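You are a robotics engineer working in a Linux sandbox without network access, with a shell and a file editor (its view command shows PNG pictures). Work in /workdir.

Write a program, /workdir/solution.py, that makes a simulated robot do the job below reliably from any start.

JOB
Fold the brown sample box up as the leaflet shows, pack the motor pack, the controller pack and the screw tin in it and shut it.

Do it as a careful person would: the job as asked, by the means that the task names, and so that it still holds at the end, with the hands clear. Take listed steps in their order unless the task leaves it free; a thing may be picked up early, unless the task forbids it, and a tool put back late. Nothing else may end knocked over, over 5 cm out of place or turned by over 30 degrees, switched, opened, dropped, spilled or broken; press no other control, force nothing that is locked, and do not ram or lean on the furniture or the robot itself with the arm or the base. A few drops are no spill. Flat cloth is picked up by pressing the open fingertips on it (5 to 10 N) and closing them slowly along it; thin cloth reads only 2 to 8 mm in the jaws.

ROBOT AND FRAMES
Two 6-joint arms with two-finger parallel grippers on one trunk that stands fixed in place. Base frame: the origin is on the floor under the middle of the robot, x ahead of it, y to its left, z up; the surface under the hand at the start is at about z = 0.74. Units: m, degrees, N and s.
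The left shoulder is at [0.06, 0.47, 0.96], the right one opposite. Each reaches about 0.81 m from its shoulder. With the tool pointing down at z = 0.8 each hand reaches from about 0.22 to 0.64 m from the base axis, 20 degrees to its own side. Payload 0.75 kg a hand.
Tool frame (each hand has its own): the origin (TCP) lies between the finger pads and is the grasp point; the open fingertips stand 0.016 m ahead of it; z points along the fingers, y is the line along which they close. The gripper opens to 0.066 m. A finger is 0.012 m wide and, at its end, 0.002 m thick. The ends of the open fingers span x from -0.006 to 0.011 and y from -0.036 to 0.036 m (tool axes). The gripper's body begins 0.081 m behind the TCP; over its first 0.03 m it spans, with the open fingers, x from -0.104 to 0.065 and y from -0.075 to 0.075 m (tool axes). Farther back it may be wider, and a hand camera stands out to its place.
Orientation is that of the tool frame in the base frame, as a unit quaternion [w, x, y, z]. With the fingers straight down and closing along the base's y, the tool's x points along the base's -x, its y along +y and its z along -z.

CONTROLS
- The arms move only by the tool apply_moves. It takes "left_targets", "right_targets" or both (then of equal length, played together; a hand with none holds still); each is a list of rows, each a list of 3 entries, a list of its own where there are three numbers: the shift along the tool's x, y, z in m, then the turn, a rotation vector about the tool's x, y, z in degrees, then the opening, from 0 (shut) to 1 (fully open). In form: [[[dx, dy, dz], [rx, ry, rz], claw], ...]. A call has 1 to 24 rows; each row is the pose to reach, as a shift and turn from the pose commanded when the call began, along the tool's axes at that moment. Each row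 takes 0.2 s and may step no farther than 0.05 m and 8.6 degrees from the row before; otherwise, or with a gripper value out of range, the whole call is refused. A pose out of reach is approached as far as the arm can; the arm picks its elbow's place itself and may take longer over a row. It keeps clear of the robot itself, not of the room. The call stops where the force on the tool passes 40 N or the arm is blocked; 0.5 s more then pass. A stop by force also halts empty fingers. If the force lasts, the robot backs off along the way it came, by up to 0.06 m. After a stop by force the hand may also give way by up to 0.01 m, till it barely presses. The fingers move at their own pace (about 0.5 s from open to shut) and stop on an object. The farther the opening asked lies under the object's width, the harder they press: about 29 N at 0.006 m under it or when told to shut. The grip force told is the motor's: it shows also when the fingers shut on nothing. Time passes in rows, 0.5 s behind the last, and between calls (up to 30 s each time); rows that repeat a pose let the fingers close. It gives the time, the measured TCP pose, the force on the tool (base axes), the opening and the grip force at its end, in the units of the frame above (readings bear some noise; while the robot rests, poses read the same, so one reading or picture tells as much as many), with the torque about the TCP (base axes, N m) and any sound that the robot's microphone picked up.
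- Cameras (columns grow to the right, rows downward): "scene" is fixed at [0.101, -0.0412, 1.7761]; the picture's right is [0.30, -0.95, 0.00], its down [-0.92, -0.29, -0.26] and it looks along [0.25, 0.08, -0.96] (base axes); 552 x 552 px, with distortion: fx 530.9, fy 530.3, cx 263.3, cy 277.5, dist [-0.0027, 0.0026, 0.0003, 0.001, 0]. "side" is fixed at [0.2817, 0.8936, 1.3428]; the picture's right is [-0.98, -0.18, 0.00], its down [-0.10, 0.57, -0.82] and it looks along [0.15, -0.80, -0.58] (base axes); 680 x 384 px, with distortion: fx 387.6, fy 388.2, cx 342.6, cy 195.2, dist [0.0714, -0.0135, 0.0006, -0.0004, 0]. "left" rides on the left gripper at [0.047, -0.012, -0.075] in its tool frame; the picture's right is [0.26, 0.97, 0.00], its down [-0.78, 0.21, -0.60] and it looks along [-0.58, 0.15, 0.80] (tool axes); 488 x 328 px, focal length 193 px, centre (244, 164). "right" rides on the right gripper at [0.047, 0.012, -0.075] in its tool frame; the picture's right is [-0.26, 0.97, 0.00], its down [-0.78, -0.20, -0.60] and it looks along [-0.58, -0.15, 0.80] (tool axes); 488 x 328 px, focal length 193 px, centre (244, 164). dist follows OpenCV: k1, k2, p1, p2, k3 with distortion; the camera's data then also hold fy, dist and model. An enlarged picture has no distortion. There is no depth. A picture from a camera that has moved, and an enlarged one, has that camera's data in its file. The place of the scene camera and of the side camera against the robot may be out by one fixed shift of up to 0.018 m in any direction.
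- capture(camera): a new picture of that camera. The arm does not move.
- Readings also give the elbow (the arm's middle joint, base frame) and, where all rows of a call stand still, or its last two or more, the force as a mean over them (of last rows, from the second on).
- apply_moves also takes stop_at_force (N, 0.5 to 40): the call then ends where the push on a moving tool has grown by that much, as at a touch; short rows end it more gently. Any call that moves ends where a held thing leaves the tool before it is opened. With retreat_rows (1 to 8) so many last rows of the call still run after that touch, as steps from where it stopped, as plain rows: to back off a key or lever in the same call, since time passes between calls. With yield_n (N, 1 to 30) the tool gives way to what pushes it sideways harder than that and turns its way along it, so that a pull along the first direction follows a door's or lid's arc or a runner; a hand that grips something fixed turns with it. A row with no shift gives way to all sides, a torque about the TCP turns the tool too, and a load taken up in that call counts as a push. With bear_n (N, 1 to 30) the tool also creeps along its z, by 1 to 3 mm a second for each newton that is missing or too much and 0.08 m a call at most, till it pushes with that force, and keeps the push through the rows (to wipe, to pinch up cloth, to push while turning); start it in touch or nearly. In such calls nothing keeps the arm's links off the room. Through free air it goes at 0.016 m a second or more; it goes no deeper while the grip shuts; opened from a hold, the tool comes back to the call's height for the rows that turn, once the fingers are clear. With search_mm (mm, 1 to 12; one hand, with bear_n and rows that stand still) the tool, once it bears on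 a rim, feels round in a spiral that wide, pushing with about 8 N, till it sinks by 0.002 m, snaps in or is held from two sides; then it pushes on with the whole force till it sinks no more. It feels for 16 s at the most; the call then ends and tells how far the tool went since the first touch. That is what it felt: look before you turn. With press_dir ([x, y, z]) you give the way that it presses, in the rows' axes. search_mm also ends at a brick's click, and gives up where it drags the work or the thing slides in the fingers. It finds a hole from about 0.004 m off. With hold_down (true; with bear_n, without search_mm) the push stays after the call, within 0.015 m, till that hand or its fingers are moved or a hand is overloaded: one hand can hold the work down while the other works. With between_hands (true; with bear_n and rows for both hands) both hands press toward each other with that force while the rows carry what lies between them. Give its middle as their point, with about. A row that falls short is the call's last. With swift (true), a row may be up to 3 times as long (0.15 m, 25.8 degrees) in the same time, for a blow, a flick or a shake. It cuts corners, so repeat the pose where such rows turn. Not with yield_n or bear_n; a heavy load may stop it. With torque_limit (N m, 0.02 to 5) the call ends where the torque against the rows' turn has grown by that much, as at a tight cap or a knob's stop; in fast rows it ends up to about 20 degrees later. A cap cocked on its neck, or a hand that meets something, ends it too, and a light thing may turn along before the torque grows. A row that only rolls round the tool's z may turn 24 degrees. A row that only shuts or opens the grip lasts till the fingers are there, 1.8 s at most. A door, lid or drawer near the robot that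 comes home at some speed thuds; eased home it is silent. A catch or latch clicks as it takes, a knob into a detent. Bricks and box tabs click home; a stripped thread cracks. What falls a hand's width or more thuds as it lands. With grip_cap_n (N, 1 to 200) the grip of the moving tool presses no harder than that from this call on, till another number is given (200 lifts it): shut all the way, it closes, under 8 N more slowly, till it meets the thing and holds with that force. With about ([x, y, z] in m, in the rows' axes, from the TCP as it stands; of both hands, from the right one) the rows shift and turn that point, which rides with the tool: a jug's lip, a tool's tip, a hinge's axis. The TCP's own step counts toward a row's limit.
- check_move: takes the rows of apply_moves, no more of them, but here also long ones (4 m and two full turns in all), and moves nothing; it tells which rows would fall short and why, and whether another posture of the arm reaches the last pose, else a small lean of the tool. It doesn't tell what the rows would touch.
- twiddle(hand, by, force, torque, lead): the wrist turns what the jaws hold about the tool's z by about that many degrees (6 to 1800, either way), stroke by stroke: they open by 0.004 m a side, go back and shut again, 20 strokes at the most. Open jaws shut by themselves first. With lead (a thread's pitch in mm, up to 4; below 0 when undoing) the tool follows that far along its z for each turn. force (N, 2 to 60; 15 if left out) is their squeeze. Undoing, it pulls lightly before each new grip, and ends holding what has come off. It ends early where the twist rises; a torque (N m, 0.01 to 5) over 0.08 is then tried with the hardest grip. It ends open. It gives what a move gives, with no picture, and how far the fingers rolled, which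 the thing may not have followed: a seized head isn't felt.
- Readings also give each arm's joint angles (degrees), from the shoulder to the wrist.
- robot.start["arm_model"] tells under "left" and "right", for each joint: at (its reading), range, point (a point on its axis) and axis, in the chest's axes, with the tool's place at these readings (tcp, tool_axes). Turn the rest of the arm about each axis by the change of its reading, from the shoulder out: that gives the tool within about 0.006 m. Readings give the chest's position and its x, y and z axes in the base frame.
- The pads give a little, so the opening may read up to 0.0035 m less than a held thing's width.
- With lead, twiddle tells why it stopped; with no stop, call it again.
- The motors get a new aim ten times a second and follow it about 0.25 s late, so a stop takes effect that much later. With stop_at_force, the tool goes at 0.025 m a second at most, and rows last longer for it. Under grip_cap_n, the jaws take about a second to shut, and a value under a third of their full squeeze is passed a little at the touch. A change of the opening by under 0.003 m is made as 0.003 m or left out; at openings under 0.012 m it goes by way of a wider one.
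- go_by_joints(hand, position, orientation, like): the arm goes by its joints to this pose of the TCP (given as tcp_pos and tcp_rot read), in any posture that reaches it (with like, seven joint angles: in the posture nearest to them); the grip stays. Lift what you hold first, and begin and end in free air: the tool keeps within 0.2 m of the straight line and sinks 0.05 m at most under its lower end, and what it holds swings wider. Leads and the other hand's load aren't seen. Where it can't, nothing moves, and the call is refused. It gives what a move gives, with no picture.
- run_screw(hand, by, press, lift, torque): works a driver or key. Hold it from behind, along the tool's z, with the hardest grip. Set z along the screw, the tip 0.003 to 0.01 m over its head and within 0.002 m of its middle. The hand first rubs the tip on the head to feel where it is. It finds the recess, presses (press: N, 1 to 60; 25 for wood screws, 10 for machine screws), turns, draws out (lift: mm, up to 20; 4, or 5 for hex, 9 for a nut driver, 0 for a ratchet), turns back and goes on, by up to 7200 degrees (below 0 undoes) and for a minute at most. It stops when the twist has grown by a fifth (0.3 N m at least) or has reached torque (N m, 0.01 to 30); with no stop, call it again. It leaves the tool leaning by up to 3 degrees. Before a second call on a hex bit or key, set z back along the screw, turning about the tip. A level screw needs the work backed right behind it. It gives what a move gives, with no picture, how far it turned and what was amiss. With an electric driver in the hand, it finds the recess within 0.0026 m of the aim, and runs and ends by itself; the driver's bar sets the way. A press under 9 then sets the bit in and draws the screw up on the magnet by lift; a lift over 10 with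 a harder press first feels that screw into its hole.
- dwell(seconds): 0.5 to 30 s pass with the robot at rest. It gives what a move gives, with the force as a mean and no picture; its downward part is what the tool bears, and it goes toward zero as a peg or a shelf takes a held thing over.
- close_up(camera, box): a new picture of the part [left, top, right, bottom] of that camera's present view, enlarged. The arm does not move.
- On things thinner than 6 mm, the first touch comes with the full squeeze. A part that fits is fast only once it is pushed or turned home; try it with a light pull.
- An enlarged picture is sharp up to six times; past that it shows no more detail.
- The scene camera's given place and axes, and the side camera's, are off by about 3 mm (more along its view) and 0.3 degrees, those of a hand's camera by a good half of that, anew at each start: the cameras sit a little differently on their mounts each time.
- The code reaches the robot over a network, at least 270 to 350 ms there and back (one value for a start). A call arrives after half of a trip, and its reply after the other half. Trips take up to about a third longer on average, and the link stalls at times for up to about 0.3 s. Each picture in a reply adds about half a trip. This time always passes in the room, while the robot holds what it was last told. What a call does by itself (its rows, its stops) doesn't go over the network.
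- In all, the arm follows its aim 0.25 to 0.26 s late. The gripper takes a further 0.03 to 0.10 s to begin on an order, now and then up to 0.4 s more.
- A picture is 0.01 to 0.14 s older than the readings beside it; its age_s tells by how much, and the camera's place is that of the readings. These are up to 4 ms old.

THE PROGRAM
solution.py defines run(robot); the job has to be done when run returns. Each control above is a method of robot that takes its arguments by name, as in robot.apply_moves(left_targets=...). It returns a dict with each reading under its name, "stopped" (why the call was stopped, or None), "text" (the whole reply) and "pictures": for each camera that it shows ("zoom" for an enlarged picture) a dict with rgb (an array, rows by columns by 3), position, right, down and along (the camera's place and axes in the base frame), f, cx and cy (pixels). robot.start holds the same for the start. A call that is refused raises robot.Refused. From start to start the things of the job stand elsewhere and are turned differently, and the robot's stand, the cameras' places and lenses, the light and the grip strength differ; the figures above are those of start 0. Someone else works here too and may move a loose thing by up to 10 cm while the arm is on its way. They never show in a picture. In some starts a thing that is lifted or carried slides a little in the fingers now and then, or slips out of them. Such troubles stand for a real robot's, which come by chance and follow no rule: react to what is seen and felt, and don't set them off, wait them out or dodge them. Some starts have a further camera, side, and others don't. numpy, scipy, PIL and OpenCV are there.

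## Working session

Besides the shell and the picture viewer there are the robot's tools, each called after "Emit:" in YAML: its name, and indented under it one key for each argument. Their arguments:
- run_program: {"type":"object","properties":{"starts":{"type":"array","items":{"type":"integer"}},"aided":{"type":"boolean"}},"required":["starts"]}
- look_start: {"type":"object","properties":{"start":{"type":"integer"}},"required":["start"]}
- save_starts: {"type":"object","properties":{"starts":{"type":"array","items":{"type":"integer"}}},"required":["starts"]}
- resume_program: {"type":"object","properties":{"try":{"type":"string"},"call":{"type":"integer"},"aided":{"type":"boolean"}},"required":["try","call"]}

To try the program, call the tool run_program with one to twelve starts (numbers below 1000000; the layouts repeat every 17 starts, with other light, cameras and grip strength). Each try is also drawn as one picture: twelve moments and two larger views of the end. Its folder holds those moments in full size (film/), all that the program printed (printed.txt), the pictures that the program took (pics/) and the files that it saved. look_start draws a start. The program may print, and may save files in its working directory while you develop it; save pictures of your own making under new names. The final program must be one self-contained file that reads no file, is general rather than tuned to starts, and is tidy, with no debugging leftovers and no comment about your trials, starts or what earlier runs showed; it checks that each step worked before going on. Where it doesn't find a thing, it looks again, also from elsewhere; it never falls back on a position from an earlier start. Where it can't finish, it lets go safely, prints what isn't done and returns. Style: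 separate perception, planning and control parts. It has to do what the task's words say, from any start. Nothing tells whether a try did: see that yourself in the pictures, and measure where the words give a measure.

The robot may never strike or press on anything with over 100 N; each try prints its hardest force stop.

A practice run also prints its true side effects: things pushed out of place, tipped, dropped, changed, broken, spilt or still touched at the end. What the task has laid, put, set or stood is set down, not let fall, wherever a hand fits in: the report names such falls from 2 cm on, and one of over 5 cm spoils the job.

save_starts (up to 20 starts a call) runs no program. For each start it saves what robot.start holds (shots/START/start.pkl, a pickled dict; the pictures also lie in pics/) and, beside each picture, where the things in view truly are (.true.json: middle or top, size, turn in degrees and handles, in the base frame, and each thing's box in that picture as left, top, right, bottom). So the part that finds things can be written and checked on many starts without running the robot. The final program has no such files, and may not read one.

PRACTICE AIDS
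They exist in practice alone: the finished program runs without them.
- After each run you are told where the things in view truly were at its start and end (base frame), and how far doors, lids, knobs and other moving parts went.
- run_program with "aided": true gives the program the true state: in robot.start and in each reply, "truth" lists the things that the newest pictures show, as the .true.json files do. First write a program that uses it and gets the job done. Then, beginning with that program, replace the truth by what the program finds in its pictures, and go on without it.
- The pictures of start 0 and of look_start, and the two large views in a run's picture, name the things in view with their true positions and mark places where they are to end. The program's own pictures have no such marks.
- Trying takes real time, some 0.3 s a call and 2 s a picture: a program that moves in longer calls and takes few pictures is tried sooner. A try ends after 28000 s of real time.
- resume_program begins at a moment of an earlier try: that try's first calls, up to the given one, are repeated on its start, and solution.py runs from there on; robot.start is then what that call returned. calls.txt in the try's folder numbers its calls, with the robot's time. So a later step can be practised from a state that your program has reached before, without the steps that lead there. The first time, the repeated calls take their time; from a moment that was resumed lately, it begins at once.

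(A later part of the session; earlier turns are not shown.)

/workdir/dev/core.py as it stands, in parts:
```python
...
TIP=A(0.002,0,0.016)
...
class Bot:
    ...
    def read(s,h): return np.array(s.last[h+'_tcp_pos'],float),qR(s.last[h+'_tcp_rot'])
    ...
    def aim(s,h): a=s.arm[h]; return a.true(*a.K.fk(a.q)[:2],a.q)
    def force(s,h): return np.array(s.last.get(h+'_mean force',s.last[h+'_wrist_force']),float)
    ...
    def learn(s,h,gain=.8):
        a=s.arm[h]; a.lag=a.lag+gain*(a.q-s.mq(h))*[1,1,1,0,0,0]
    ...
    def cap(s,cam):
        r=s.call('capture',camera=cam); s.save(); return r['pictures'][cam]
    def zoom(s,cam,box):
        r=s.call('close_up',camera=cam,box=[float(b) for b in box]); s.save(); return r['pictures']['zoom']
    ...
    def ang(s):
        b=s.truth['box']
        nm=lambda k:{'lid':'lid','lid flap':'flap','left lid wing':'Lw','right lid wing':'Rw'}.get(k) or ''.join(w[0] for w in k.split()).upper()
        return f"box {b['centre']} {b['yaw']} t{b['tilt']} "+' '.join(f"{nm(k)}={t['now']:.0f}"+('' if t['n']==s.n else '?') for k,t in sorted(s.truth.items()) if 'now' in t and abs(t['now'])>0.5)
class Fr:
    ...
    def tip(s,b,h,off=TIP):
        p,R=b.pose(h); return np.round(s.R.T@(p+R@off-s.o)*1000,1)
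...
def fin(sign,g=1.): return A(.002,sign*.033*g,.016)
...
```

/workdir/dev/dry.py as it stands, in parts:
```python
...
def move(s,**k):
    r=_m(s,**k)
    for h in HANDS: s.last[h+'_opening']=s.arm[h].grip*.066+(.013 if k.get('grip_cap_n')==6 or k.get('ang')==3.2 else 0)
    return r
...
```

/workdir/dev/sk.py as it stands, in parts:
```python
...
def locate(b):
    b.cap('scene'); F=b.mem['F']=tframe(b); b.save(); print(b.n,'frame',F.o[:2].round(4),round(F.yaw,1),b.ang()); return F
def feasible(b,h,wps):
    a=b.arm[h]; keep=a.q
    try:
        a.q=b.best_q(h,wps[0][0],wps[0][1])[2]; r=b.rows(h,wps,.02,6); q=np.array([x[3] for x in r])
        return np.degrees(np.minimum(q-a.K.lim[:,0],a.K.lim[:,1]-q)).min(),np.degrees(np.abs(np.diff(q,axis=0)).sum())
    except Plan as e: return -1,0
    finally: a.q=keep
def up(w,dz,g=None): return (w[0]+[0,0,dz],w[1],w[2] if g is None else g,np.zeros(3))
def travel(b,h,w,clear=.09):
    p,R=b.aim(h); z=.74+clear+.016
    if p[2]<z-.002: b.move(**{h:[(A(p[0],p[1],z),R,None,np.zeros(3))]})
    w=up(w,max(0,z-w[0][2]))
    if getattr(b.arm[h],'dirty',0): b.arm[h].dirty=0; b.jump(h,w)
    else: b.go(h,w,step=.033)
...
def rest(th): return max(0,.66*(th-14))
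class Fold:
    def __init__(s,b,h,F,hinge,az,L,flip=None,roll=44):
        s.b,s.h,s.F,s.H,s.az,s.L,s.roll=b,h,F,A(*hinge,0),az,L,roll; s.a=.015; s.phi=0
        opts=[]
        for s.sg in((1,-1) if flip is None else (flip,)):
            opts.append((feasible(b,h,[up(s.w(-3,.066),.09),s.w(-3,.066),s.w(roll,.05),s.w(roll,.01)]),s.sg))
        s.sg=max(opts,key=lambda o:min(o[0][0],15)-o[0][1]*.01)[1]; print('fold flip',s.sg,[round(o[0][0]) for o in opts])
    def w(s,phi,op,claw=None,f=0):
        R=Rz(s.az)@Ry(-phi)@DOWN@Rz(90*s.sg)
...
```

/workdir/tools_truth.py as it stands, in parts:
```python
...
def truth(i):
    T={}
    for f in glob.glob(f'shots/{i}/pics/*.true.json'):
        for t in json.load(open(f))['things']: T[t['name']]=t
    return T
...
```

View /workdir/v/leaf.png

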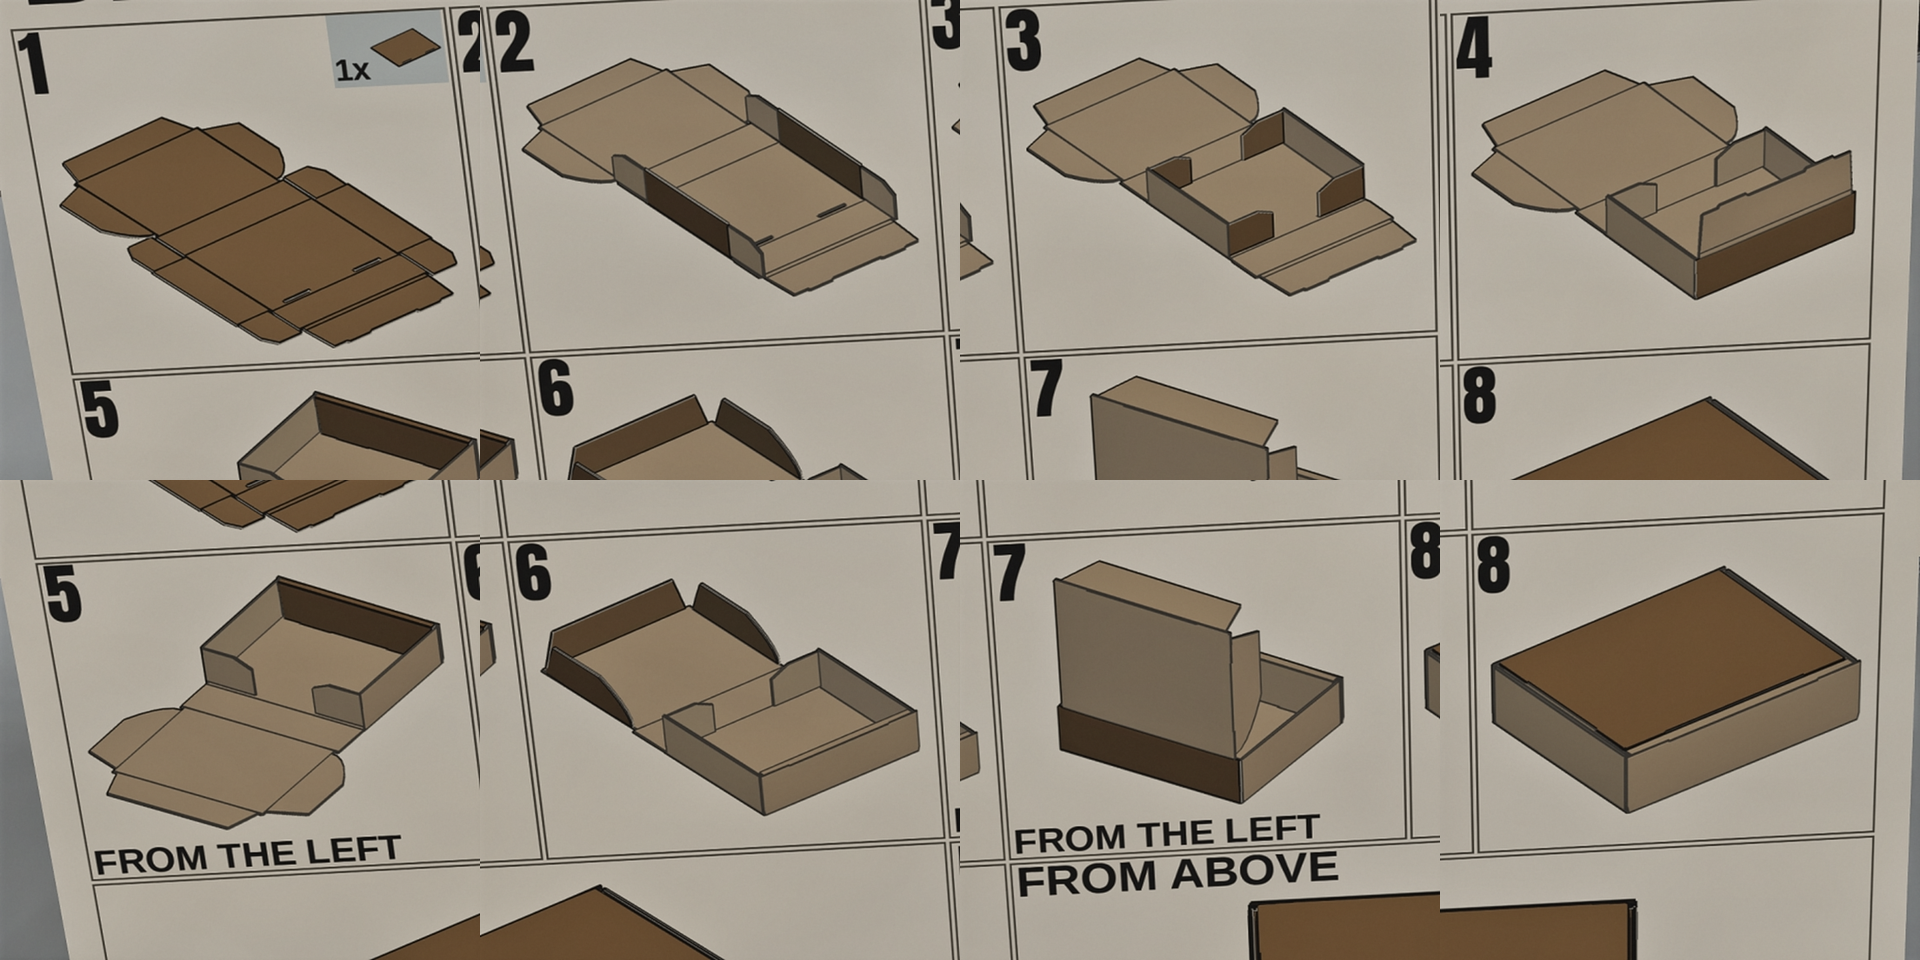

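```bash
cd /workdir; cat runs/024_start0/printed.txt | cut -c1-260; cat runs/024_start0/calls.txt | tail -30 | cut -c1-150; ls runs/024_start0 runs/024_start0/film
```

```text
fold flip 1 [19, -1]
55 pinch A [-9.4  2.4  3.6] Bz 2.0 op 0.0588 3.8 [ 5. -2. 18.] box [0.39, 0.109, 0.741] 20.0 t0 
57 lift 53.0 0.053 0.0103 False A [-8.3  3.4  3.9] Bz 33.8 op 0.0444 0.1 [ 0. -3. 24.] box [0.39, 0.109, 0.741] 21.0 t0 RS=2
58 released A [-8.6  1.   8.7] Bz 8.6 op 0.0655 0.1 [ 0. -1. -3.] box [0.39, 0.109, 0.742] 21.0 t0 RS=2
clock: 123.6
left_tcp_pos: [0.4908, 0.1692, 0.8341]
left_tcp_rot: [-0.008, 0.55, 0.835, -0.014]
left_wrist_force: [-0.5, 0.8, -2.3]
left_wrist_torque: [-0.01, 0.0, -0.04]
left_opening: 0.0655
left_grasp_force: 0.0
left_joint angles: [34.3, 42.9, 0.0, 67.8, 1.7, 70.3, -33.0]
left_elbow: [0.2652, 0.3299, 1.139]
right_tcp_pos: [0.3213, -0.3033, 0.9997]
right_tcp_rot: [0.016, 0.008, 1.0, -0.016]
right_wrist_force: [0.4, 1.4, -0.8]
right_wrist_torque: [-0.01, -0.04, 0.02]
right_opening: 0.0655
right_grasp_force: 0.0
right_joint angles: [34.2, -8.4, 0.0, 111.1, -2.6, 76.7, 35.7]
right_elbow: [0.0732, -0.461, 1.2651]
left joints allow a turn about the tool's z of: [140.0, -200.0]
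chest position: [0.0, -0.0001, 0.9601]
chest axes: [[1.0, 0.0, 0.0], [0.0, 1.0, 0.0], [0.0, 0.0, 1.0]]
60 frame [0.3898 0.1092] 20.6 box [0.39, 0.109, 0.742] 21.0 t0 RS=2
fold flip -1 [-1, 18]
65 pinch A [-9.5 -3.8  2.6] Bz 0.9 op 0.0566 8.1 [-5.  5. 32.] box [0.39, 0.109, 0.741] 21.0 t0 RS=2
67 lift 53.0 0.0514 0.0081 True A [-6.7 -3.1  4.3] Bz 40.5 op 0.0518 5.7 [-8.  8. 31.] box [0.39, 0.109, 0.741] 21.0 t0 LS=54 RS=2
STOP 68 stopped in row 2 (left hand): the force on the tool passed its limit at 47 N (the readings are from after the stop); the commanded pose is now the measured one
68 released A [-6.7 -3.2  4.2] Bz 47.6 op 0.0611 0.1 [-3.  1.  5.] box [0.39, 0.109, 0.741] 21.0 t0 LS=23 RS=2
STOP 70 stopped in row 19 (left hand): the held thing left the tool; the commanded pose is now the measured one
70 turn 0.0141 81.74 87.7782 A [-4.4  2.4  4.7] Bz 35.5 op 0.044 0.1 [0. 1. 5.] box [0.397, 0.107, 0.741] 21.0 t0 LS=65 RS=2
71 over 0.0094 88.7782 A [-7.3  5.5  4.7] Bz 35.2 op 0.0433 6.0 [-15.   7.  33.] box [0.401, 0.107, 0.741] 21.0 t0 LS=64 RS=2
72 released A [-17.6   3.4  13.9] Bz 13.1 op 0.0659 0.1 [ 2. -2. -2.] box [0.409, 0.113, 0.742] 21.0 t0 LS=38 RS=2
74 turn 0.0264 65.3536 71.5048 A [-28.6   2.8   3.2] Bz 9.6 op 0.0488 0.8 [ 1. -1. 13.] box [0.407, 0.113, 0.741] 21.0 t0 LS=47 RS=2
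75 over 0.0186 134.0 A [-26.4   2.6   4.5] Bz 14.8 op 0.0181 0.1 [-3.  1. 17.] box [0.407, 0.113, 0.741] 21.0 t0 LS=109 RS=2
76 released A [-30.7   5.   15.6] Bz 14.6 op 0.0659 0.1 [ 2. -4. -3.] box [0.411, 0.115, 0.742] 20.0 t0 LS=56 RS=2
78 frame [0.4114 0.1152] 20.4 box [0.411, 0.115, 0.742] 20.0 t0 LS=56 RS=2
49 98.4 s apply_moves
50 98.7 s capture
51 100.4 s apply_moves
52 104.2 s apply_moves
53 105.9 s apply_moves
54 108.4 s apply_moves
55 110.4 s apply_moves
56 116.2 s apply_moves
57 118.0 s apply_moves
58 122.1 s apply_moves
59 123.6 s apply_moves
60 123.9 s capture
61 125.4 s apply_moves
62 127.7 s apply_moves
63 129.4 s apply_moves
64 131.9 s apply_moves
65 133.9 s apply_moves
66 140.2 s apply_moves
67 142.1 s apply_moves
68 143.3 s apply_moves
69 147.3 s apply_moves
70 153.0 s apply_moves
71 157.1 s apply_moves
72 162.0 s apply_moves
73 165.1 s apply_moves
74 167.8 s apply_moves
75 171.9 s apply_moves
76 176.4 s apply_moves
77 177.9 s apply_moves
78 178.2 s capture
runs/024_start0:
calls.txt
cams.pkl
film
film.png
pics
printed.txt
solution.py
state.pkl

runs/024_start0/film:
00_98s.png
01_99s.png
02_104s.png
03_110s.png
04_118s.png
05_124s.png
06_140s.png
07_153s.png
08_162s.png
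09_172s.png
10_178s.png
11_179s.png
```

```bash
cd /workdir; python3 - <<'E'
s=open('dev/sk.py').read()
i=s.index('class Fold:')
s=s[:i]+'''class Stop(Exception): pass
class Fold:
    def __init__(s,b,h,F,hinge,az,L,flip=None,roll=44,name=None):
        s.b,s.h,s.F,s.H,s.az,s.L,s.roll,s.name=b,h,F,A(*hinge,0),az,L,roll,name; s.a=.015; s.phi=0; s.f=20
        opts=[]
        for s.sg in((1,-1) if flip is None else (flip,)):
            opts.append((feasible(b,h,[up(s.w(-3,.066),.09),s.w(-3,.066),s.w(roll,.05),s.w(roll,.01)]),s.sg))
        s.sg=max(opts,key=lambda o:min(o[0][0],15)-o[0][1]*.01)[1]; print('fold flip',s.sg,[round(o[0][0]) for o in opts])
    def R(s,phi): return Rz(s.az)@Ry(-phi)@DOWN@Rz(90*s.sg)
    def w(s,phi,op,claw=None,f=0,dz=0):
        return s.F.w(s.H+Rz(s.az)@A(-s.a,0,dz+.003+.002*max(0,sd(phi))),s.R(phi),(op if claw is None else claw)/.066,A(.002,-s.sg*op/2,.016),F=[0,0,-f])
    def face(s,phi,r,claw,dx=0):
        return s.F.w(s.H+Rz(s.az)@A(dx-r*sd(phi),0,.0015+r*cd(phi)),s.R(phi),claw/.066,F=[0,0,0])
    def mv(s,wp,**k):
        if s.b.move(**{s.h:wp},**k)['stopped']: s.st('stop'); raise Stop
    def op(s): return s.b.last[s.h+'_opening']
    def st(s,*t):
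        b=s.b; op=s.op(); loc=lambda o:(Rz(-s.az)@(s.F.tip(b,s.h,o)-s.H*1000)).round(1)
        print(b.n,*[round(float(x),4) if isinstance(x,float) else x for x in t],'A',loc(A(.002,-s.sg*op/2,.016)),'Bz',loc(A(.002,s.sg*op/2,.016))[2],'op',op,b.last[s.h+'_grasp_force'],b.force(s.h).round(),b.ang())
    def hover(s,phi):
        b=s.b; b.arm[s.h].off=fin(-s.sg); w=s.w(phi,.066)
        travel(b,s.h,w); s.mv([up(w,.008)],step=.02); b.learn(s.h)
    def press(s,phi,want):
        s.mv([s.w(phi,.066,dz=.005),s.w(phi,.066),s.w(phi,.066,f=s.f*want/28)],step=.004); s.phi=phi
        z=s.b.force(s.h)[2]; k=np.clip(want/max(z,1),.7,1.5); s.f*=k; s.st('press',s.f)
        return s.f*want/28
    def release(s,f):
        op=s.op(); o=min(.066,op+.004)
        s.mv([s.w(s.phi,op,f=f*.6),s.w(s.phi,o,f=f*.2),s.w(s.phi,o,dz=.002),s.w(s.phi*.8,min(.066,o+.012),dz=.005),s.w(s.phi*.4,.066,dz=.006),s.w(0,.066,dz=.006)],ang=6.5,step=.008); s.phi=0; s.st('released')
    def shift(s,a):
        s.H=s.H+Rz(s.az)@A(a-s.a,0,0); s.a=a
    def lift(s):
        L=s.L; s.a=min(.066-L-.0055,.018); s.hover(-2); f=s.press(-2,27); claw=s.a+L-.022
        s.mv([s.w(-2,.066,f=f),s.w(-2,s.a+L-.001,claw,f)],hold=5,grip_cap_n=8); s.st('pinch')
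        s.shift(s.op()+.0008-L); a=s.a; wp=[s.w(p,s.op(),claw,f) for p in(-2.8,-3.6,-3.6,-3.2)]
        for th in np.r_[np.arange(.3,4,.8),np.arange(4.5,10,1.4),np.arange(11,90,2.8)]:
            x,z=a+L*cd(th),L*sd(th)-.003; phi=np.degrees(np.arctan2(z,x))
            if phi>s.roll or th-phi>24: break
            d=np.hypot(x,z)-.001; wp.append(s.w(phi,d,claw,f)); s.phi,top=phi,th
        s.mv(wp,ang=3.2); s.st('lift',top,d,a); s.release(f)
    def stick(s,th0,lead,roll):
        L,a=s.L,s.a; hh=L*sd(th0)-.003; path=[]
        for th in np.arange(th0,130,4.):
            x,z=a+L*cd(th),L*sd(th)-.003
            op=np.sqrt(max(x*x+z*z-hh*hh,1e-4)); phi=np.degrees(np.arctan2(z,x)-np.arctan2(hh,op))
            if path and(phi>roll or th-phi>lead): break
            path.append((phi,op,th))
        return path
    def turn(s,th0):
        s.a=min(.025,.066-s.L*cd(th0)-.006); f=s.press(0,22); path=s.stick(th0,60,s.roll); claw=path[-1][1]-.003
        s.mv([s.w(0,path[0][1],claw,f)]*4+[s.w(p,o,claw,f) for p,o,t in path],ang=4,grip_cap_n=5); s.phi=path[-1][0]; s.st('turn',s.a,path[-1][2])
        s.release(f)
    def grip(s,th0,goal):
        L=s.L; s.a=min(.018,.066-L*cd(th0)-.008); f=s.press(0,22); path=s.stick(th0,58,30); phi,op,th=path[-1]; claw=op-.002
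        wp=[s.w(0,path[0][1],claw,f)]*4+[s.w(p,o,claw,f) for p,o,t in path]; end=s.a*cd(phi)+.005
        for o in np.linspace(op-.004,end,5): wp.append(s.w(phi,o,f=f))
        s.mv(wp,ang=4,hold=1,grip_cap_n=6); s.phi=phi; s.st('upright',phi,end)
        if s.op()>end+.005: s.release(f); return False
        r=.014; s.b.arm[s.h].off=TIP
        s.mv([s.w(phi,end,f=f*.3),s.w(phi,end,dz=.003),s.face(phi,r,end,-.004),s.face(phi,r,0.)],hold=3,step=.005,grip_cap_n=8); s.st('face')
        s.mv([s.face(p,r,0.) for p in np.linspace(phi,goal-90,7)[1:]],hold=1); s.st('over')
        s.mv([s.face(p,r,0.) for p in np.linspace(goal-90,0,9)[1:]]+[s.face(0,r,.03,.006)]*2+[s.face(0,.07,.03,.006)]); s.st('done')
        return True
    def now(s):
        b=s.b
        if b.truth[s.name]['n']!=b.n: b.cap('scene')
        return b.truth[s.name]['now']
    def fold(s,goal):
        for _ in range(6):
            try:
                th=s.now()
                if th<4: s.lift()
                else:
                    if s.phi is None or _==0: s.a=.012; s.hover(0)
                    if th<38: s.turn(th)
                    elif s.grip(th,goal): return
            except Stop:
                p,R=s.b.aim(s.h); s.b.move(**{s.h:[(p+[0,0,.01],R,None),(p+[0,0,.02],R,1.),(p+[0,0,.08],R,1.)]},step=.01); s.phi=None
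                s.F=locate(s.b); s.H=s.H0 if hasattr(s,'H0') else s.H
'''
s=s.replace("s.a=.015; s.phi=0; s.f=20","s.a=.015; s.phi=0; s.f=20; s.H0=s.H")
open('dev/sk.py','w').write(s)
E
cat > solution.py <<'E'
import sys; sys.path.insert(0,'/workdir/dev')
from sk import *
def run(robot):
    b=Bot(robot,('021_start0',50)); F=b.mem['F']=Fr((.3904,.109),20.3)
    Fold(b,'left',F,(.0915,.02),0,.0493,name='right side').fold(137); F=locate(b)
    Fold(b,'left',F,(-.0915,.02),180,.0493,name='left side').fold(137); F=locate(b)
E
python3 dev/dry.py 0
```

```text
dry ok
```

Emit:
resume_program:
  try: "021_start0"
  call: 50
  aided: true

```text
start 0: the program crashed; ended at 207 s after 41 calls; force stops 0; side effects: none; picture: runs/025_start0/film.png
truly, at the start (base frame, m): brown sample box middle [0.382, 0.159, 0.741], turned 25.0 degrees; motor pack middle [0.466, -0.169, 0.751], turned -46.0 degrees; brown sample box inside top [0.381, 0.16, 0.743], turned 25.0 degrees; controller pack middle [0.306, -0.26, 0.75], turned -6.0 degrees; screw tin middle [0.634, -0.077, 0.75], turned 50.0 degrees; brown sample box left front ear middle [0.32, 0.017, 0.741], turned to -0.0 degrees (shut 90.0, open 0.0); brown sample box left side middle [0.276, 0.11, 0.741], turned to 0.0 degrees (shut 90.0, open 0.0); brown sample box front wall middle [0.424, 0.067, 0.741], turned to -0.0 degrees (shut 90.0, open 0.0); brown sample box wall top middle [0.436, 0.041, 0.741], turned to -0.0 degrees (shut 90.0, open 0.0); brown sample box inner wall middle [0.448, 0.016, 0.741], turned to -0.0 degrees (shut 90.0, open 0.0); brown sample box left back ear middle [0.234, 0.201, 0.741], turned to 0.0 degrees (shut 90.0, open 0.0); brown sample box back wall middle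 [0.339, 0.25, 0.741], turned to -0.0 degrees (shut 90.0, open 0.0); brown sample box right front ear middle [0.53, 0.114, 0.741], turned to -0.0 degrees (shut 90.0, open 0.0); brown sample box right side middle [0.487, 0.207, 0.741], turned to 0.0 degrees (shut 90.0, open 0.0); brown sample box right back ear middle [0.445, 0.299, 0.741], turned to 0.0 degrees (shut 90.0, open 0.0); brown sample box left lid wing middle [0.202, 0.296, 0.741], turned to 0.0 degrees (shut 90.0, open 0.0)
truly, at the end (base frame, m): brown sample box middle [0.364, 0.103, 0.741], turned 20.0 degrees; motor pack middle [0.52, -0.263, 0.751], turned -90.0 degrees; brown sample box inside top [0.363, 0.105, 0.743], turned 20.0 degrees; controller pack middle [0.306, -0.26, 0.75], turned -6.0 degrees; screw tin middle [0.634, -0.077, 0.75], turned 50.0 degrees; brown sample box left side middle [0.255, 0.063, 0.742], turned to 0.0 degrees (shut 90.0, open 0.0); brown sample box left back ear middle [0.22, 0.157, 0.742], turned to 0.1 degrees (shut 90.0, open 0.0); brown sample box left front ear middle [0.291, -0.033, 0.742], turned to 0.1 degrees (shut 90.0, open 0.0); brown sample box back wall middle [0.329, 0.198, 0.742], turned to 0.0 degrees (shut 90.0, open 0.0); brown sample box front wall middle [0.399, 0.008, 0.742], turned to 0.0 degrees (shut 90.0, open 0.0); brown sample box wall top middle [0.409, -0.018, 0.742], turned to -0.0 degrees (shut 90.0, open 0.0); brown sample box left lid wing middle [0.195, 0.254, 0.742], turned to 0.0 degrees (shut 90.0, open 0.0); brown sample box inner wall middle [0.418, -0.044, 0.742], turned to -0.0 degrees (shut 90.0, open 0.0); brown sample box lid middle [0.295, 0.288, 0.742], turned to -0.0 degrees (shut 90.0, open 0.0); brown sample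 box right side middle [0.468, 0.142, 0.757], turned to 38.6 degrees (shut 90.0, open 0.0); brown sample box right back ear middle [0.433, 0.236, 0.757], turned to 0.1 degrees (shut 90.0, open 0.0)
truly, parts that move: brown sample box left front ear turns from 90 (shut) to 0 (open) degrees: -0 at the start, -0 to 0.1 on the way, 0.1 at the end; brown sample box left side turns from 90 (shut) to 0 (open) degrees: 0 at the start, 0 to 0 on the way, 0 at the end; brown sample box front wall turns from 90 (shut) to 0 (open) degrees: -0 at the start, -0 to 0.1 on the way, 0 at the end; brown sample box wall top turns from 90 (shut) to 0 (open) degrees: -0 at the start, -0 to -0 on the way, -0 at the end; brown sample box inner wall turns from 90 (shut) to 0 (open) degrees: -0 at the start, -0 to -0 on the way, -0 at the end; brown sample box left back ear turns from 90 (shut) to 0 (open) degrees: 0 at the start, 0 to 0.1 on the way, 0.1 at the end; brown sample box back wall turns from 90 (shut) to 0 (open) degrees: -0 at the start, -0 to 0.1 on the way, 0 at the end; brown sample box right front ear turns from 90 (shut) to 0 (open) degrees: -0 at the start, -0 to -0 on the way, 0 at the end
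4   8.4] Bz 8.4 op 0.0659 0.0 [-4.  3.  1.] box [0.364, 0.105, 0.742] 21.0 t0 RS=39
76 press 17.6511 A [-17.3  -0.4   4.3] Bz 4.4 op 0.0659 0.1 [ 2. -2. 24.] box [0.365, 0.104, 0.742] 20.0 t0 RS=24
77 upright 29.7515 0.0206 A [-18.5   2.6   3.9] Bz 24.8 op 0.0411 5.8 [ 4. -1. 24.] box [0.366, 0.104, 0.741] 21.0 t0 RS=57
78 released A [-17.7   2.1   9.2] Bz 9.3 op 0.0659 0.0 [-5.  3.  1.] box [0.364, 0.103, 0.741] 20.0 t0 RS=39
79 frame [0.3638 0.103 ] 20.3 box [0.364, 0.103, 0.741] 20.0 t0 RS=39
fold flip -1 [-1, 20]
83 press 30.0 A [-10.1  -4.2   5.9] Bz 3.8 op 0.0659 0.1 [-2.  5.  5.] box [0.364, 0.103, 0.741] 20.0 t0 RS=39
84 pinch A [-10.1  -4.1   5.9] Bz 3.8 op 0.0659 0.1 [-2.  5.  5.] box [0.364, 0.103, 0.741] 20.0 t0 RS=39
86 lift 58.6 0.0572 0.0174 A [-4.5 -2.   5.3] Bz 13.8 op 0.04 0.1 [-1.  2.  1.] box [0.364, 0.103, 0.741] 20.0 t0 RS=39
87 released A [-0.6 23.1 42. ] Bz 36.4 op 0.0655 0.1 [ 3. -4.  1.] box [0.364, 0.103, 0.741] 20.0 t0 RS=39
Traceback (most recent call last):
  File "solution.py", line 6, in run
    Fold(b,'left',F,(-.0915,.02),180,.0493,name='left side').fold(137); F=locate(b)
    ~~~~~~~~~~~~~~~~~~~~~~~~~~~~~~~~~~~~~~~~~~~~~~~~~~~~~~~~~~~~~^^^^^
  File "/workdir/dev/sk.py", line 130, in fold
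    if th<4: s.lift()
             ~~~~~~^^
  File "/workdir/dev/sk.py", line 91, in lift
    L=s.L; s.a=min(.066-L-.0055,.018); s.hover(-2); f=s.press(-2,27); claw=s.a+L-.022
                                                      ~~~~~~~^^^^^^^
  File "/workdir/dev/sk.py", line 82, in press
    s.mv([s.w(phi,.066,dz=.005),s.w(phi,.066),s.w(phi,.066,f=s.f*want/28)],step=.004); s.phi=phi
    ~~~~^^^^^^^^^^^^^^^^^^^^^^^^^^^^^^^^^^^^^^^^^^^^^^^^^^^^^^^^^^^^^^^^^^^^^^^^^^^^^
  File "/workdir/dev/sk.py", line 73, in mv
    if s.b.move(**{s.h:wp},**k)['stopped']: s.st('stop'); raise Stop
       ~~~~~~~~^^^^^^^^^^^^^^^^
  File "/workdir/dev/core.py", line 83, in move
    r=s.call('apply_moves',**a,**kw)
  File "/workdir/dev/core.py", line 48, in call
    r=getattr(s.r,name)(**k); s.n+=1
Refused: row 1 steps farther than a row can; nothing moved
```

```bash
cd /workdir; head -32 runs/025_start0/printed.txt | cut -c1-220 | sed 's/box \[0\./[./'
```

```text
fold flip 1 [19, -1]
54 press 18.5567 A [-9.3  2.4  3.6] Bz 1.4 op 0.0659 0.0 [ 2. -1. 29.] [.39, 0.109, 0.741] 20.0 t0 
55 pinch A [-9.1  2.7  3.6] Bz 1.8 op 0.0585 7.8 [ 5. -2. 16.] [.39, 0.109, 0.741] 20.0 t0 
57 lift 53.0 0.0528 0.01 A [-5.8  4.9  3.9] Bz 29.8 op 0.0385 0.1 [ 1. -3. 21.] [.389, 0.11, 0.741] 21.0 t0 RS=4
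58 released A [-9.7  2.5  7.8] Bz 8.0 op 0.0659 0.1 [-5.  2.  1.] [.385, 0.108, 0.742] 20.0 t0 RS=4
62 press 18.0878 A [-11.    0.6   3.6] Bz 1.4 op 0.0659 0.1 [ 3. -1. 28.] [.385, 0.108, 0.741] 20.0 t0 RS=4
63 pinch A [-11.3   0.7   3.4] Bz 1.6 op 0.0562 6.4 [ 5. -3. 14.] [.385, 0.108, 0.741] 20.0 t0 RS=4
65 lift 50.2 0.0515 0.0077 A [-4.   5.2  4.5] Bz 34.9 op 0.0459 8.0 [ 3. -1. 22.] [.38, 0.108, 0.741] 21.0 t0 RS=46
66 released A [-7.8  1.5  8.1] Bz 8.1 op 0.0651 0.1 [-6.  3.  1.] [.375, 0.106, 0.742] 21.0 t0 RS=19
67 press 17.3013 A [-14.4   1.1   3.6] Bz 3.5 op 0.0648 0.1 [ 2. -1. 23.] [.375, 0.106, 0.741] 21.0 t0 RS=19
68 turn 0.0135 71.3 A [-14.1   1.8   4.2] Bz 34.9 op 0.0466 0.0 [ 2. -3. 17.] [.376, 0.106, 0.741] 21.0 t0 RS=64
69 released A [-13.1   2.2   8.3] Bz 8.6 op 0.0659 0.0 [-5.  3.  1.] [.373, 0.106, 0.742] 21.0 t0 RS=31
70 press 16.7678 A [-18.9   0.7   3.6] Bz 3.5 op 0.0659 0.1 [ 2.  0. 23.] [.373, 0.106, 0.741] 21.0 t0 RS=31
71 turn 0.0179 91.3 A [-16.6   3.8   4.2] Bz 30.7 op 0.0392 0.1 [ 2. -1. 19.] [.371, 0.107, 0.741] 21.0 t0 RS=77
72 released A [-17.4   2.7   9.1] Bz 9.4 op 0.0659 0.1 [-5.  3.  2.] [.367, 0.106, 0.742] 21.0 t0 RS=39
73 press 19.015 A [-17.4   1.    3.6] Bz 3.3 op 0.0659 0.0 [-2.  3. 19.] [.367, 0.106, 0.741] 21.0 t0 RS=38
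74 upright 29.7515 0.0206 A [-17.2   3.7   4. ] Bz 24.2 op 0.04 6.8 [ 4.  0. 24.] [.368, 0.106, 0.741] 21.0 t0 RS=60
75 released A [-19.    2.4   8.4] Bz 8.4 op 0.0659 0.0 [-4.  3.  1.] [.364, 0.105, 0.742] 21.0 t0 RS=39
76 press 17.6511 A [-17.3  -0.4   4.3] Bz 4.4 op 0.0659 0.1 [ 2. -2. 24.] [.365, 0.104, 0.742] 20.0 t0 RS=24
77 upright 29.7515 0.0206 A [-18.5   2.6   3.9] Bz 24.8 op 0.0411 5.8 [ 4. -1. 24.] [.366, 0.104, 0.741] 21.0 t0 RS=57
78 released A [-17.7   2.1   9.2] Bz 9.3 op 0.0659 0.0 [-5.  3.  1.] [.364, 0.103, 0.741] 20.0 t0 RS=39
79 frame [0.3638 0.103 ] 20.3 [.364, 0.103, 0.741] 20.0 t0 RS=39
fold flip -1 [-1, 20]
83 press 30.0 A [-10.1  -4.2   5.9] Bz 3.8 op 0.0659 0.1 [-2.  5.  5.] [.364, 0.103, 0.741] 20.0 t0 RS=39
84 pinch A [-10.1  -4.1   5.9] Bz 3.8 op 0.0659 0.1 [-2.  5.  5.] [.364, 0.103, 0.741] 20.0 t0 RS=39
86 lift 58.6 0.0572 0.0174 A [-4.5 -2.   5.3] Bz 13.8 op 0.04 0.1 [-1.  2.  1.] [.364, 0.103, 0.741] 20.0 t0 RS=39
87 released A [-0.6 23.1 42. ] Bz 36.4 op 0.0655 0.1 [ 3. -4.  1.] [.364, 0.103, 0.741] 20.0 t0 RS=39
Traceback (most recent call last):
```

View /workdir/runs/025_start0/film.png

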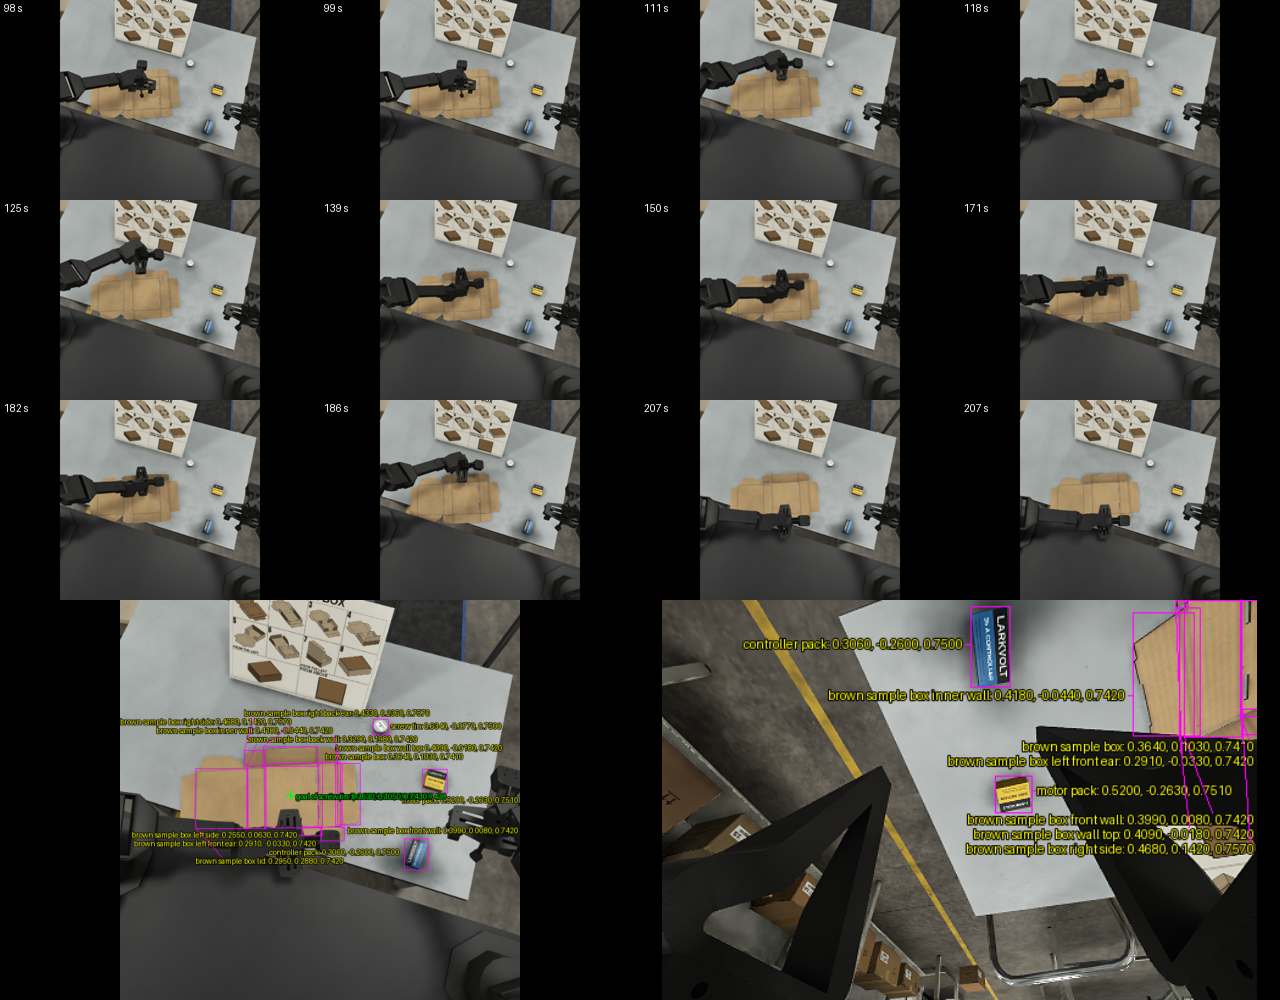

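```bash
cd /workdir; for i in 009 010 011 012 013 014 015; do echo "== $i"; grep -v '^import\|^from' runs/${i}_start0/solution.py | cut -c1-170 | head -16; echo --; tail -n 7 runs/${i}_start0/printed.txt | cut -c1-170; done 2>&1 | head -150
```

```text
== 009
def run(robot):
    b=Bot(robot,('008_start0',35)); F=b.mem['F']
    o=fin(-1)
    for tilt,f,fz,rise in((8,5,0,1),(30,8,-2,1),(55,8,-4,0),(55,14,-4,0),(8,10,0,1)):
        RR=toolR([0,sd(tilt),-cd(tilt)],x=[-1,0,0])
        w=lambda y,z,fy=0,fz=0:F.w([-.015,y,z],RR,1,o,F=[0,fy,fz])
        b.move(right=[w(-.19,.025),w(-.186,.008)]); b.learn('right')
        b.move(right=[w(-.186,.001),w(-.1795,.0005),w(-.1795,.0005,f,fz)],step=.002,hold=2)
        print(tilt,f,'push R',F.tip(b,'right',o),b.force('right'),b.ang())
        for z in((.002,.004,.008,.016) if rise else ()):
            b.move(right=[w(-.1795,z,f,fz)],step=.0005,comp=.6)
            print('   ',z,F.tip(b,'right',o),b.force('right'),b.ang())
        if not rise: b.zoom('right',[100,80,300,214])
        p=F.tip(b,'right',o)/1000
        b.move(right=[w(-.195,p[2]+.004)],step=.01); print('  rel',b.ang())
--
  File "/workdir/dev/core.py", line 75, in move
    P={h:s.rows(h,kw.pop(h),min(step,.033),min(ang,6.5),comp) for h in HANDS if h in kw}
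         ~~~~~~^^^^^^^^^^^^^^^^^^^^^^^^^^^^^^^^^^^^^^^^^^^^^^
  File "/workdir/dev/core.py", line 68, in rows
    if e>5e-4 or marg<1 or np.abs(q2-q).max()>.7: raise Plan(f'{h} cannot reach {p+(t-p)*i/n} e={e:.4f} q={np.degrees(q2).round()} from {np.degrees(q).round()}')
                                                  ^^^^^^^^^^^^^^^^^^^^^^^^^^^^^^^^^^^^^^^^^^^^^^^^^^^^^^^^^^^^^^^^^^^^^^^^^^^^^^^^^^^^^^^^^^^^^^^^^^^^^^^^^^^^^^^
core.Plan: right cannot reach [0.4362 0.0129 0.7684] e=0.0040 q=[51. 70. 28.  5. 79. 26.] from [50. 68. 29.  5. 79. 26.]
== 010
def run(robot):
    b=Bot(robot,('008_start0',35)); F=b.mem['F']
    o=fin(-1)
    for tilt,f,fz,rise in((8,5,0,1),(30,8,-2,1),(55,8,-4,0),(55,14,-4,0),(8,10,0,1)):
        RR=toolR([0,sd(tilt),-cd(tilt)],x=[-1,0,0])
        w=lambda y,z,fy=0,fz=0:F.w([-.078,y,z],RR,1,o,F=[0,fy,fz])
        b.move(right=[w(-.19,.025),w(-.186,.008)]); b.learn('right')
        b.move(right=[w(-.186,.001),w(-.1795,.0005),w(-.1795,.0005,f,fz)],step=.002,hold=2)
        print(tilt,f,'push R',F.tip(b,'right',o),b.force('right'),b.ang())
        for z in((.002,.004,.008,.016) if rise else ()):
            b.move(right=[w(-.1795,z,f,fz)],step=.0005,comp=.6)
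            print('   ',z,F.tip(b,'right',o),b.force('right'),b.ang())
        if not rise: b.zoom('right',[100,80,300,214])
        p=F.tip(b,'right',o)/1000
        b.move(right=[w(-.195,p[2]+.004)],step=.01); print('  rel',b.ang())
--
  rel box [0.382, 0.158, 0.741] 25.0 t0 FW=1 IW=1 WT=1
8 10 push R [ -78.8 -178.     1.1] [ 0.   -9.54  1.45] box [0.382, 0.158, 0.741] 25.0 t0 FW=1 IW=1 WT=1
    0.002 [ -78.8 -177.9    1.6] [ 2.3 -7.4 -2.5] box [0.382, 0.158, 0.741] 25.0 t0 FW=1 IW=1 WT=1
    0.004 [ -78.7 -177.7    2.1] [ 3.1 -6.1 -2.3] box [0.382, 0.159, 0.741] 24.0 t0 FW=2 IW=1 WT=1
    0.008 [ -78.8 -177.3    4.5] [ 3.  -5.4 -2.6] box [0.383, 0.159, 0.741] 24.0 t0 FW=3 IW=1 WT=1
    0.016 [ -78.  -176.1   14.3] [ 2.5 -3.5 -2.1] box [0.383, 0.159, 0.741] 25.0 t0 FW=6 IW=4 WT=4
  rel box [0.383, 0.159, 0.741] 25.0 t0 IW=1 WT=1
== 011
def run(robot):
    b=Bot(robot,('008_start0',31)); F=b.mem['F']
    RR=toolR([.45*sd(40),.9*sd(40),-cd(40)],x=[-1,0,0])
    b.go('right',F.w([-.04,-.055,.1],RR,0)); b.move(right=[F.w([-.04,-.055,.012],RR)])
    b.move(right=[F.w([-.04,-.055,.002],RR),F.w([-.04,-.055,.002],RR,F=[0,0,-10])],step=.005)
    RL=Rx(-20)@Ry(10)@DOWN@Rz(90); sg=1 if RL[0,1]>0 else -1; o=b.arm['left'].off=fin(sg)
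    Y=.04
    w=lambda x,z,f=(0,0,0):F.w([x,Y,z],RL,1,o,F=f)
    b.go('left',w(.15,.1)); b.move(left=[w(.148,.01)]); b.learn('left')
    b.move(left=[w(.147,.002),w(.141,.0015),w(.141,.0015,(-6,0,0))],step=.002,hold=2)
    print('push',F.tip(b,'left',o),b.force('left'),b.ang())
    L=.0495
    def arc(t,f=0,gap=0):
        u=A(cd(t),sd(t)); n=A(sd(t),-cd(t))
        d=np.interp(t,[20,60],[0,.012])
        if t<80: p=A(.0915,.0015)+L*u+.0015*n*(t>0)-d*A(sd(10),cd(10))
--
  10s box [0.376, 0.161, 0.741] 28.0 t0 
120 [75.2 38.5 35. ] [ 3.4 -2.1 -2.2] box [0.376, 0.161, 0.741] 28.0 t0 
  back [127.5  39.2  27.5] box [0.376, 0.161, 0.741] 28.0 t0 
  10s box [0.376, 0.161, 0.741] 28.0 t0 
150 [60.6 39.5 20.6] [1.3 0.3 1.4] box [0.376, 0.161, 0.741] 28.0 t0 
  back [126.2  41.   27.6] box [0.376, 0.161, 0.741] 28.0 t0 
  10s box [0.376, 0.161, 0.741] 28.0 t0 
== 012
def run(robot):
    b=Bot(robot,('008_start0',31)); F=b.mem['F']
    RR=toolR([.45*sd(40),.9*sd(40),-cd(40)],x=[-1,0,0])
    b.go('right',F.w([-.04,-.05,.1],RR,0)); b.move(right=[F.w([-.04,-.05,.012],RR)])
    b.move(right=[F.w([-.04,-.05,.002],RR),F.w([-.04,-.05,.002],RR,F=[0,0,-14])],step=.005)
    RL=Rx(-20)@Ry(10)@DOWN@Rz(90); sg=1 if RL[0,1]>0 else -1; o=b.arm['left'].off=fin(sg)
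    Y=-.045
    w=lambda x,z,f=(0,0,0):F.w([x,Y,z],RL,1,o,F=f)
    b.go('left',w(.15,.1)); b.move(left=[w(.148,.01)]); b.learn('left')
    b.move(left=[w(.145,.002),w(.144,.001,(0,0,-3))],step=.002,hold=2); print('touch',F.tip(b,'left',o),b.force('left'))
    b.move(left=[w(.141,.0005,(0,0,-2)),w(.141,.0005,(-6,0,-2))],step=.001,hold=2)
    print('push',F.tip(b,'left',o),b.force('left'),b.ang())
    L=.0495
    def arc(t,f=0,gap=0):
        u=A(cd(t),sd(t)); n=A(sd(t),-cd(t))
        d=np.interp(t,[20,60],[0,.012])
--
touch [146.5 -44.1   3.4] [-0.3   1.31 10.82]
push [142.1 -43.3   3.7] [7.1  0.77 2.71] box [0.382, 0.159, 0.741] 25.0 t0 
10 [140.3 -39.6   4.6] [ 7.9  1.5 -2.9] box [0.382, 0.159, 0.741] 25.0 t0 RS=1
25 [138.9 -37.7  13.5] [10.3 -0.1 -4.1] box [0.381, 0.159, 0.741] 26.0 t0 RS=12
45 [120.9 -46.   25.9] [ 4.3 -2.1 -1.4] box [0.38, 0.159, 0.741] 26.0 t0 
60 [115.5 -43.6  30.6] [ 3.2 -0.7 -2.2] box [0.38, 0.159, 0.741] 26.0 t0 
== 013
def run(robot):
    b=Bot(robot,('008_start0',31)); F=b.mem['F']; h='left'; Y=.02
    R=lambda phi:Ry(-phi)@DOWN@Rz(90)
    sg=1 if R(0)[0,1]>0 else -1
    def w(xa,z,phi,op,g=None,f=0):
        return F.w([xa,Y,z],R(phi),op/.066 if g is None else g,A(.002,-sg*(op/2+.001),.016),F=[0,0,-f])
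    def st(t):
        op=b.last[h+'_opening']; print(b.n,t,'A',F.tip(b,h,A(.002,-sg*(op/2+.001),.016)),'B',F.tip(b,h,A(.002,sg*op/2,.016)),op,b.last[h+'_grasp_force'],b.force(h),b.ang(
    b.arm[h].off=fin(-sg)
    xa=.078
    b.go(h,w(xa,.1,-3,.066)); b.move(left=[w(xa,.012,-3,.066)]); b.learn(h)
    b.move(left=[w(xa,.003,-3,.066),w(xa,.003,-3,.066,f=10)],step=.003,hold=2); st('down')
    b.move(left=[w(xa,.003,-3,.062,0,f=10)],hold=6,grip_cap_n=6); st('shut')
    op=b.last[h+'_opening']
    for a,c in((-3,5),(5,15),(15,30),(30,45)):
        b.move(left=[w(xa,.003,c,op,0,f=10)],ang=1); st(c); op=b.last[h+'_opening']
--
36 5 A [81.9 22.7  3.3] B [136.7  23.2   8.1] 0.054 4.9 [ 6.2 -2.   5.4] box [0.379, 0.158, 0.741] 26.0 t0 RS=8
37 15 A [87.9 24.   3.5] B [111.   23.9   9.4] 0.0229 0.1 [ 2.1 -2.   1.7] box [0.383, 0.16, 0.741] 26.0 t0 
38 30 A [89.3 28.2  2.8] B [90.2 28.2  3.3] 0.0 8.3 [1.  0.2 8.7] box [0.376, 0.159, 0.741] 25.0 t0 
39 45 A [89.5 28.7  2.8] B [90.2 28.7  3.5] 0.0 8.3 [ 4.6  1.2 12.8] box [0.376, 0.159, 0.741] 25.0 t0 
42 open A [84.5 26.7  3.1] B [130.8  27.1  49.2] 0.0644 0.0 [-0.38  2.9   8.26] box [0.374, 0.157, 0.741] 25.0 t0 
43 back A [83.6 25.3  2.8] B [148.3  25.7  14.5] 0.0648 0.0 [-1.7  2.5 13.4] box [0.373, 0.156, 0.741] 25.0 t0 
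44 10s A [83.5 24.1  2.9] B [148.6  24.6  14.5] 0.0651 0.0 [-0.6   1.61 13.25] box [0.373, 0.156, 0.741] 25.0 t0 
== 014
def run(robot):
    b=Bot(robot,('008_start0',31)); F=b.mem['F']; h='left'; Y=.02
    R=lambda phi:Ry(-phi)@DOWN@Rz(90)
    sg=1 if R(0)[0,1]>0 else -1
    def w(xa,z,phi,op,g=None,f=0):
        return F.w([xa,Y,z],R(phi),op/.066 if g is None else g/.066,A(.002,-sg*(op/2+.001),.016),F=[0,0,-f])
    def st(t):
        op=b.last[h+'_opening']; print(b.n,t,'A',F.tip(b,h,A(.002,-sg*(op/2+.001),.016)),'B',F.tip(b,h,A(.002,sg*op/2,.016)),op,b.last[h+'_grasp_force'],b.force(h),b.ang(
    b.arm[h].off=fin(-sg)
    xa=.078; f=18
    b.go(h,w(xa,.1,-3,.066)); b.move(left=[w(xa,.012,-3,.066)]); b.learn(h)
    b.move(left=[w(xa,.003,-3,.066),w(xa,.003,-3,.066,f=f)],step=.003,hold=2); st('down')
    b.move(left=[w(xa,.003,-3,.061,.059,f=f)],hold=4,grip_cap_n=5); st('shut')
    a=.0905-xa; L=.0493
    for th0,th1 in((0,6),(6,14),(14,28),(28,42),(42,56)):
        wp=[]
--
37 14 A [78.1 21.   3.5] B [139.5  21.4  12.7] 0.0611 4.3 [ 7.9 -4.8 12.7] box [0.382, 0.159, 0.741] 25.0 t0 RS=14
38 28 A [78.2 21.6  3.2] B [130.4  21.7  21.6] 0.0544 0.1 [ 4.7 -4.9 12.6] box [0.382, 0.16, 0.741] 25.0 t0 
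39 42 A [78.2 22.1  3.2] B [124.9  22.2  31.5] 0.0536 0.1 [ 2.7 -1.5 19. ] box [0.382, 0.16, 0.741] 25.0 t0 
40 56 A [78.1 22.7  3. ] B [116.9  22.3  39.9] 0.0525 0.0 [-0.7 -0.4 24.7] box [0.382, 0.16, 0.741] 25.0 t0 
43 open A [77.9 22.5  3.5] B [125.   22.   48.9] 0.0644 0.0 [-1.47  0.71  8.21] box [0.382, 0.16, 0.741] 25.0 t0 
44 back A [73.9 22.9 48.4] B [121.9  22.8  94.4] 0.0655 0.0 [ 2.4 -0.8 -2.6] box [0.38, 0.161, 0.742] 25.0 t0 
45 10s A [73.6 22.7 49.6] B [121.6  22.6  95.7] 0.0655 0.1 [ 1.7  -1.54 -2.29] box [0.38, 0.161, 0.742] 25.0 t0 
== 015
def run(robot):
    b=Bot(robot,('008_start0',31)); F=b.mem['F']; h='left'; Y=.02
```

```bash
cd /workdir; cat > solution.py <<'E'
import sys; sys.path.insert(0,'/workdir/dev')
from sk import *
def run(robot):
    b=Bot(robot,('021_start0',50)); F=b.mem['F']=Fr((.3904,.109),20.3)
    s=Fold(b,'left',F,(.0915,.02),0,.0493,name='right side'); L=s.L
    def st(t):
        op=s.op(); loc=lambda o:(s.F.tip(b,s.h,o)-s.H*1000); a=loc(A(.002,-s.sg*op/2,.016)); B=loc(A(.002,s.sg*op/2,.016)); th=b.truth[s.name]['now']
        print(b.n,t,'A',a.round(1),'th',th,'e',round(B[2]-49.3*sd(th),2),'op',op,b.last['left_grasp_force'],(F.R.T@b.force('left')).round(),'T',(F.R.T@b.last['left_wrist_torque']).round(2)[1])
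    s.a=.0112; s.hover(-2); f=24
    s.mv([s.w(-1.5,.066,dz=.005),s.w(-1.5,.066),s.w(-1.5,.066,f=f*.8)],step=.004)
    for p in(-1.5,-2.2,-2.9,-3.6,-4.3,-5,-3.6,-2.9,-2.2,-1.5):
        s.mv([s.w(p,.066,f=f*.8)],hold=1); st(p)
    claw=.045
    s.mv([s.w(-1.5,s.a+L-.001,claw,f)],hold=5,grip_cap_n=5); st('pinch'); s.shift(s.op()+.0008-L); a=s.a
    def seg(t0,t1):
        wp=[]
        for th in np.arange(t0,t1+.01,1.):
            x,z=a+L*cd(th),L*sd(th)-.0015; wp.append(s.w(np.degrees(np.arctan2(z,x)),np.hypot(x,z)-.001,claw,f))
        s.mv(wp); st(t1)
    for t in(3,6,9,12): seg(t-2,t)
    b.zoom('left',[150,80,400,248])
    for p in(4,0,-2,-3,-4):
        s.mv([s.w(p,a+L-.001,claw,f)],ang=1,hold=1); st(('down',p))
    s.mv([s.w(-2,a+L-.001,claw,f)],ang=.5)
    for t in(3,6,9,12,15,18,21,24,27,30): seg(t-2,t)
    b.zoom('left',[150,80,400,248])
E
python3 dev/dry.py 0
```

```text
dry ok
```

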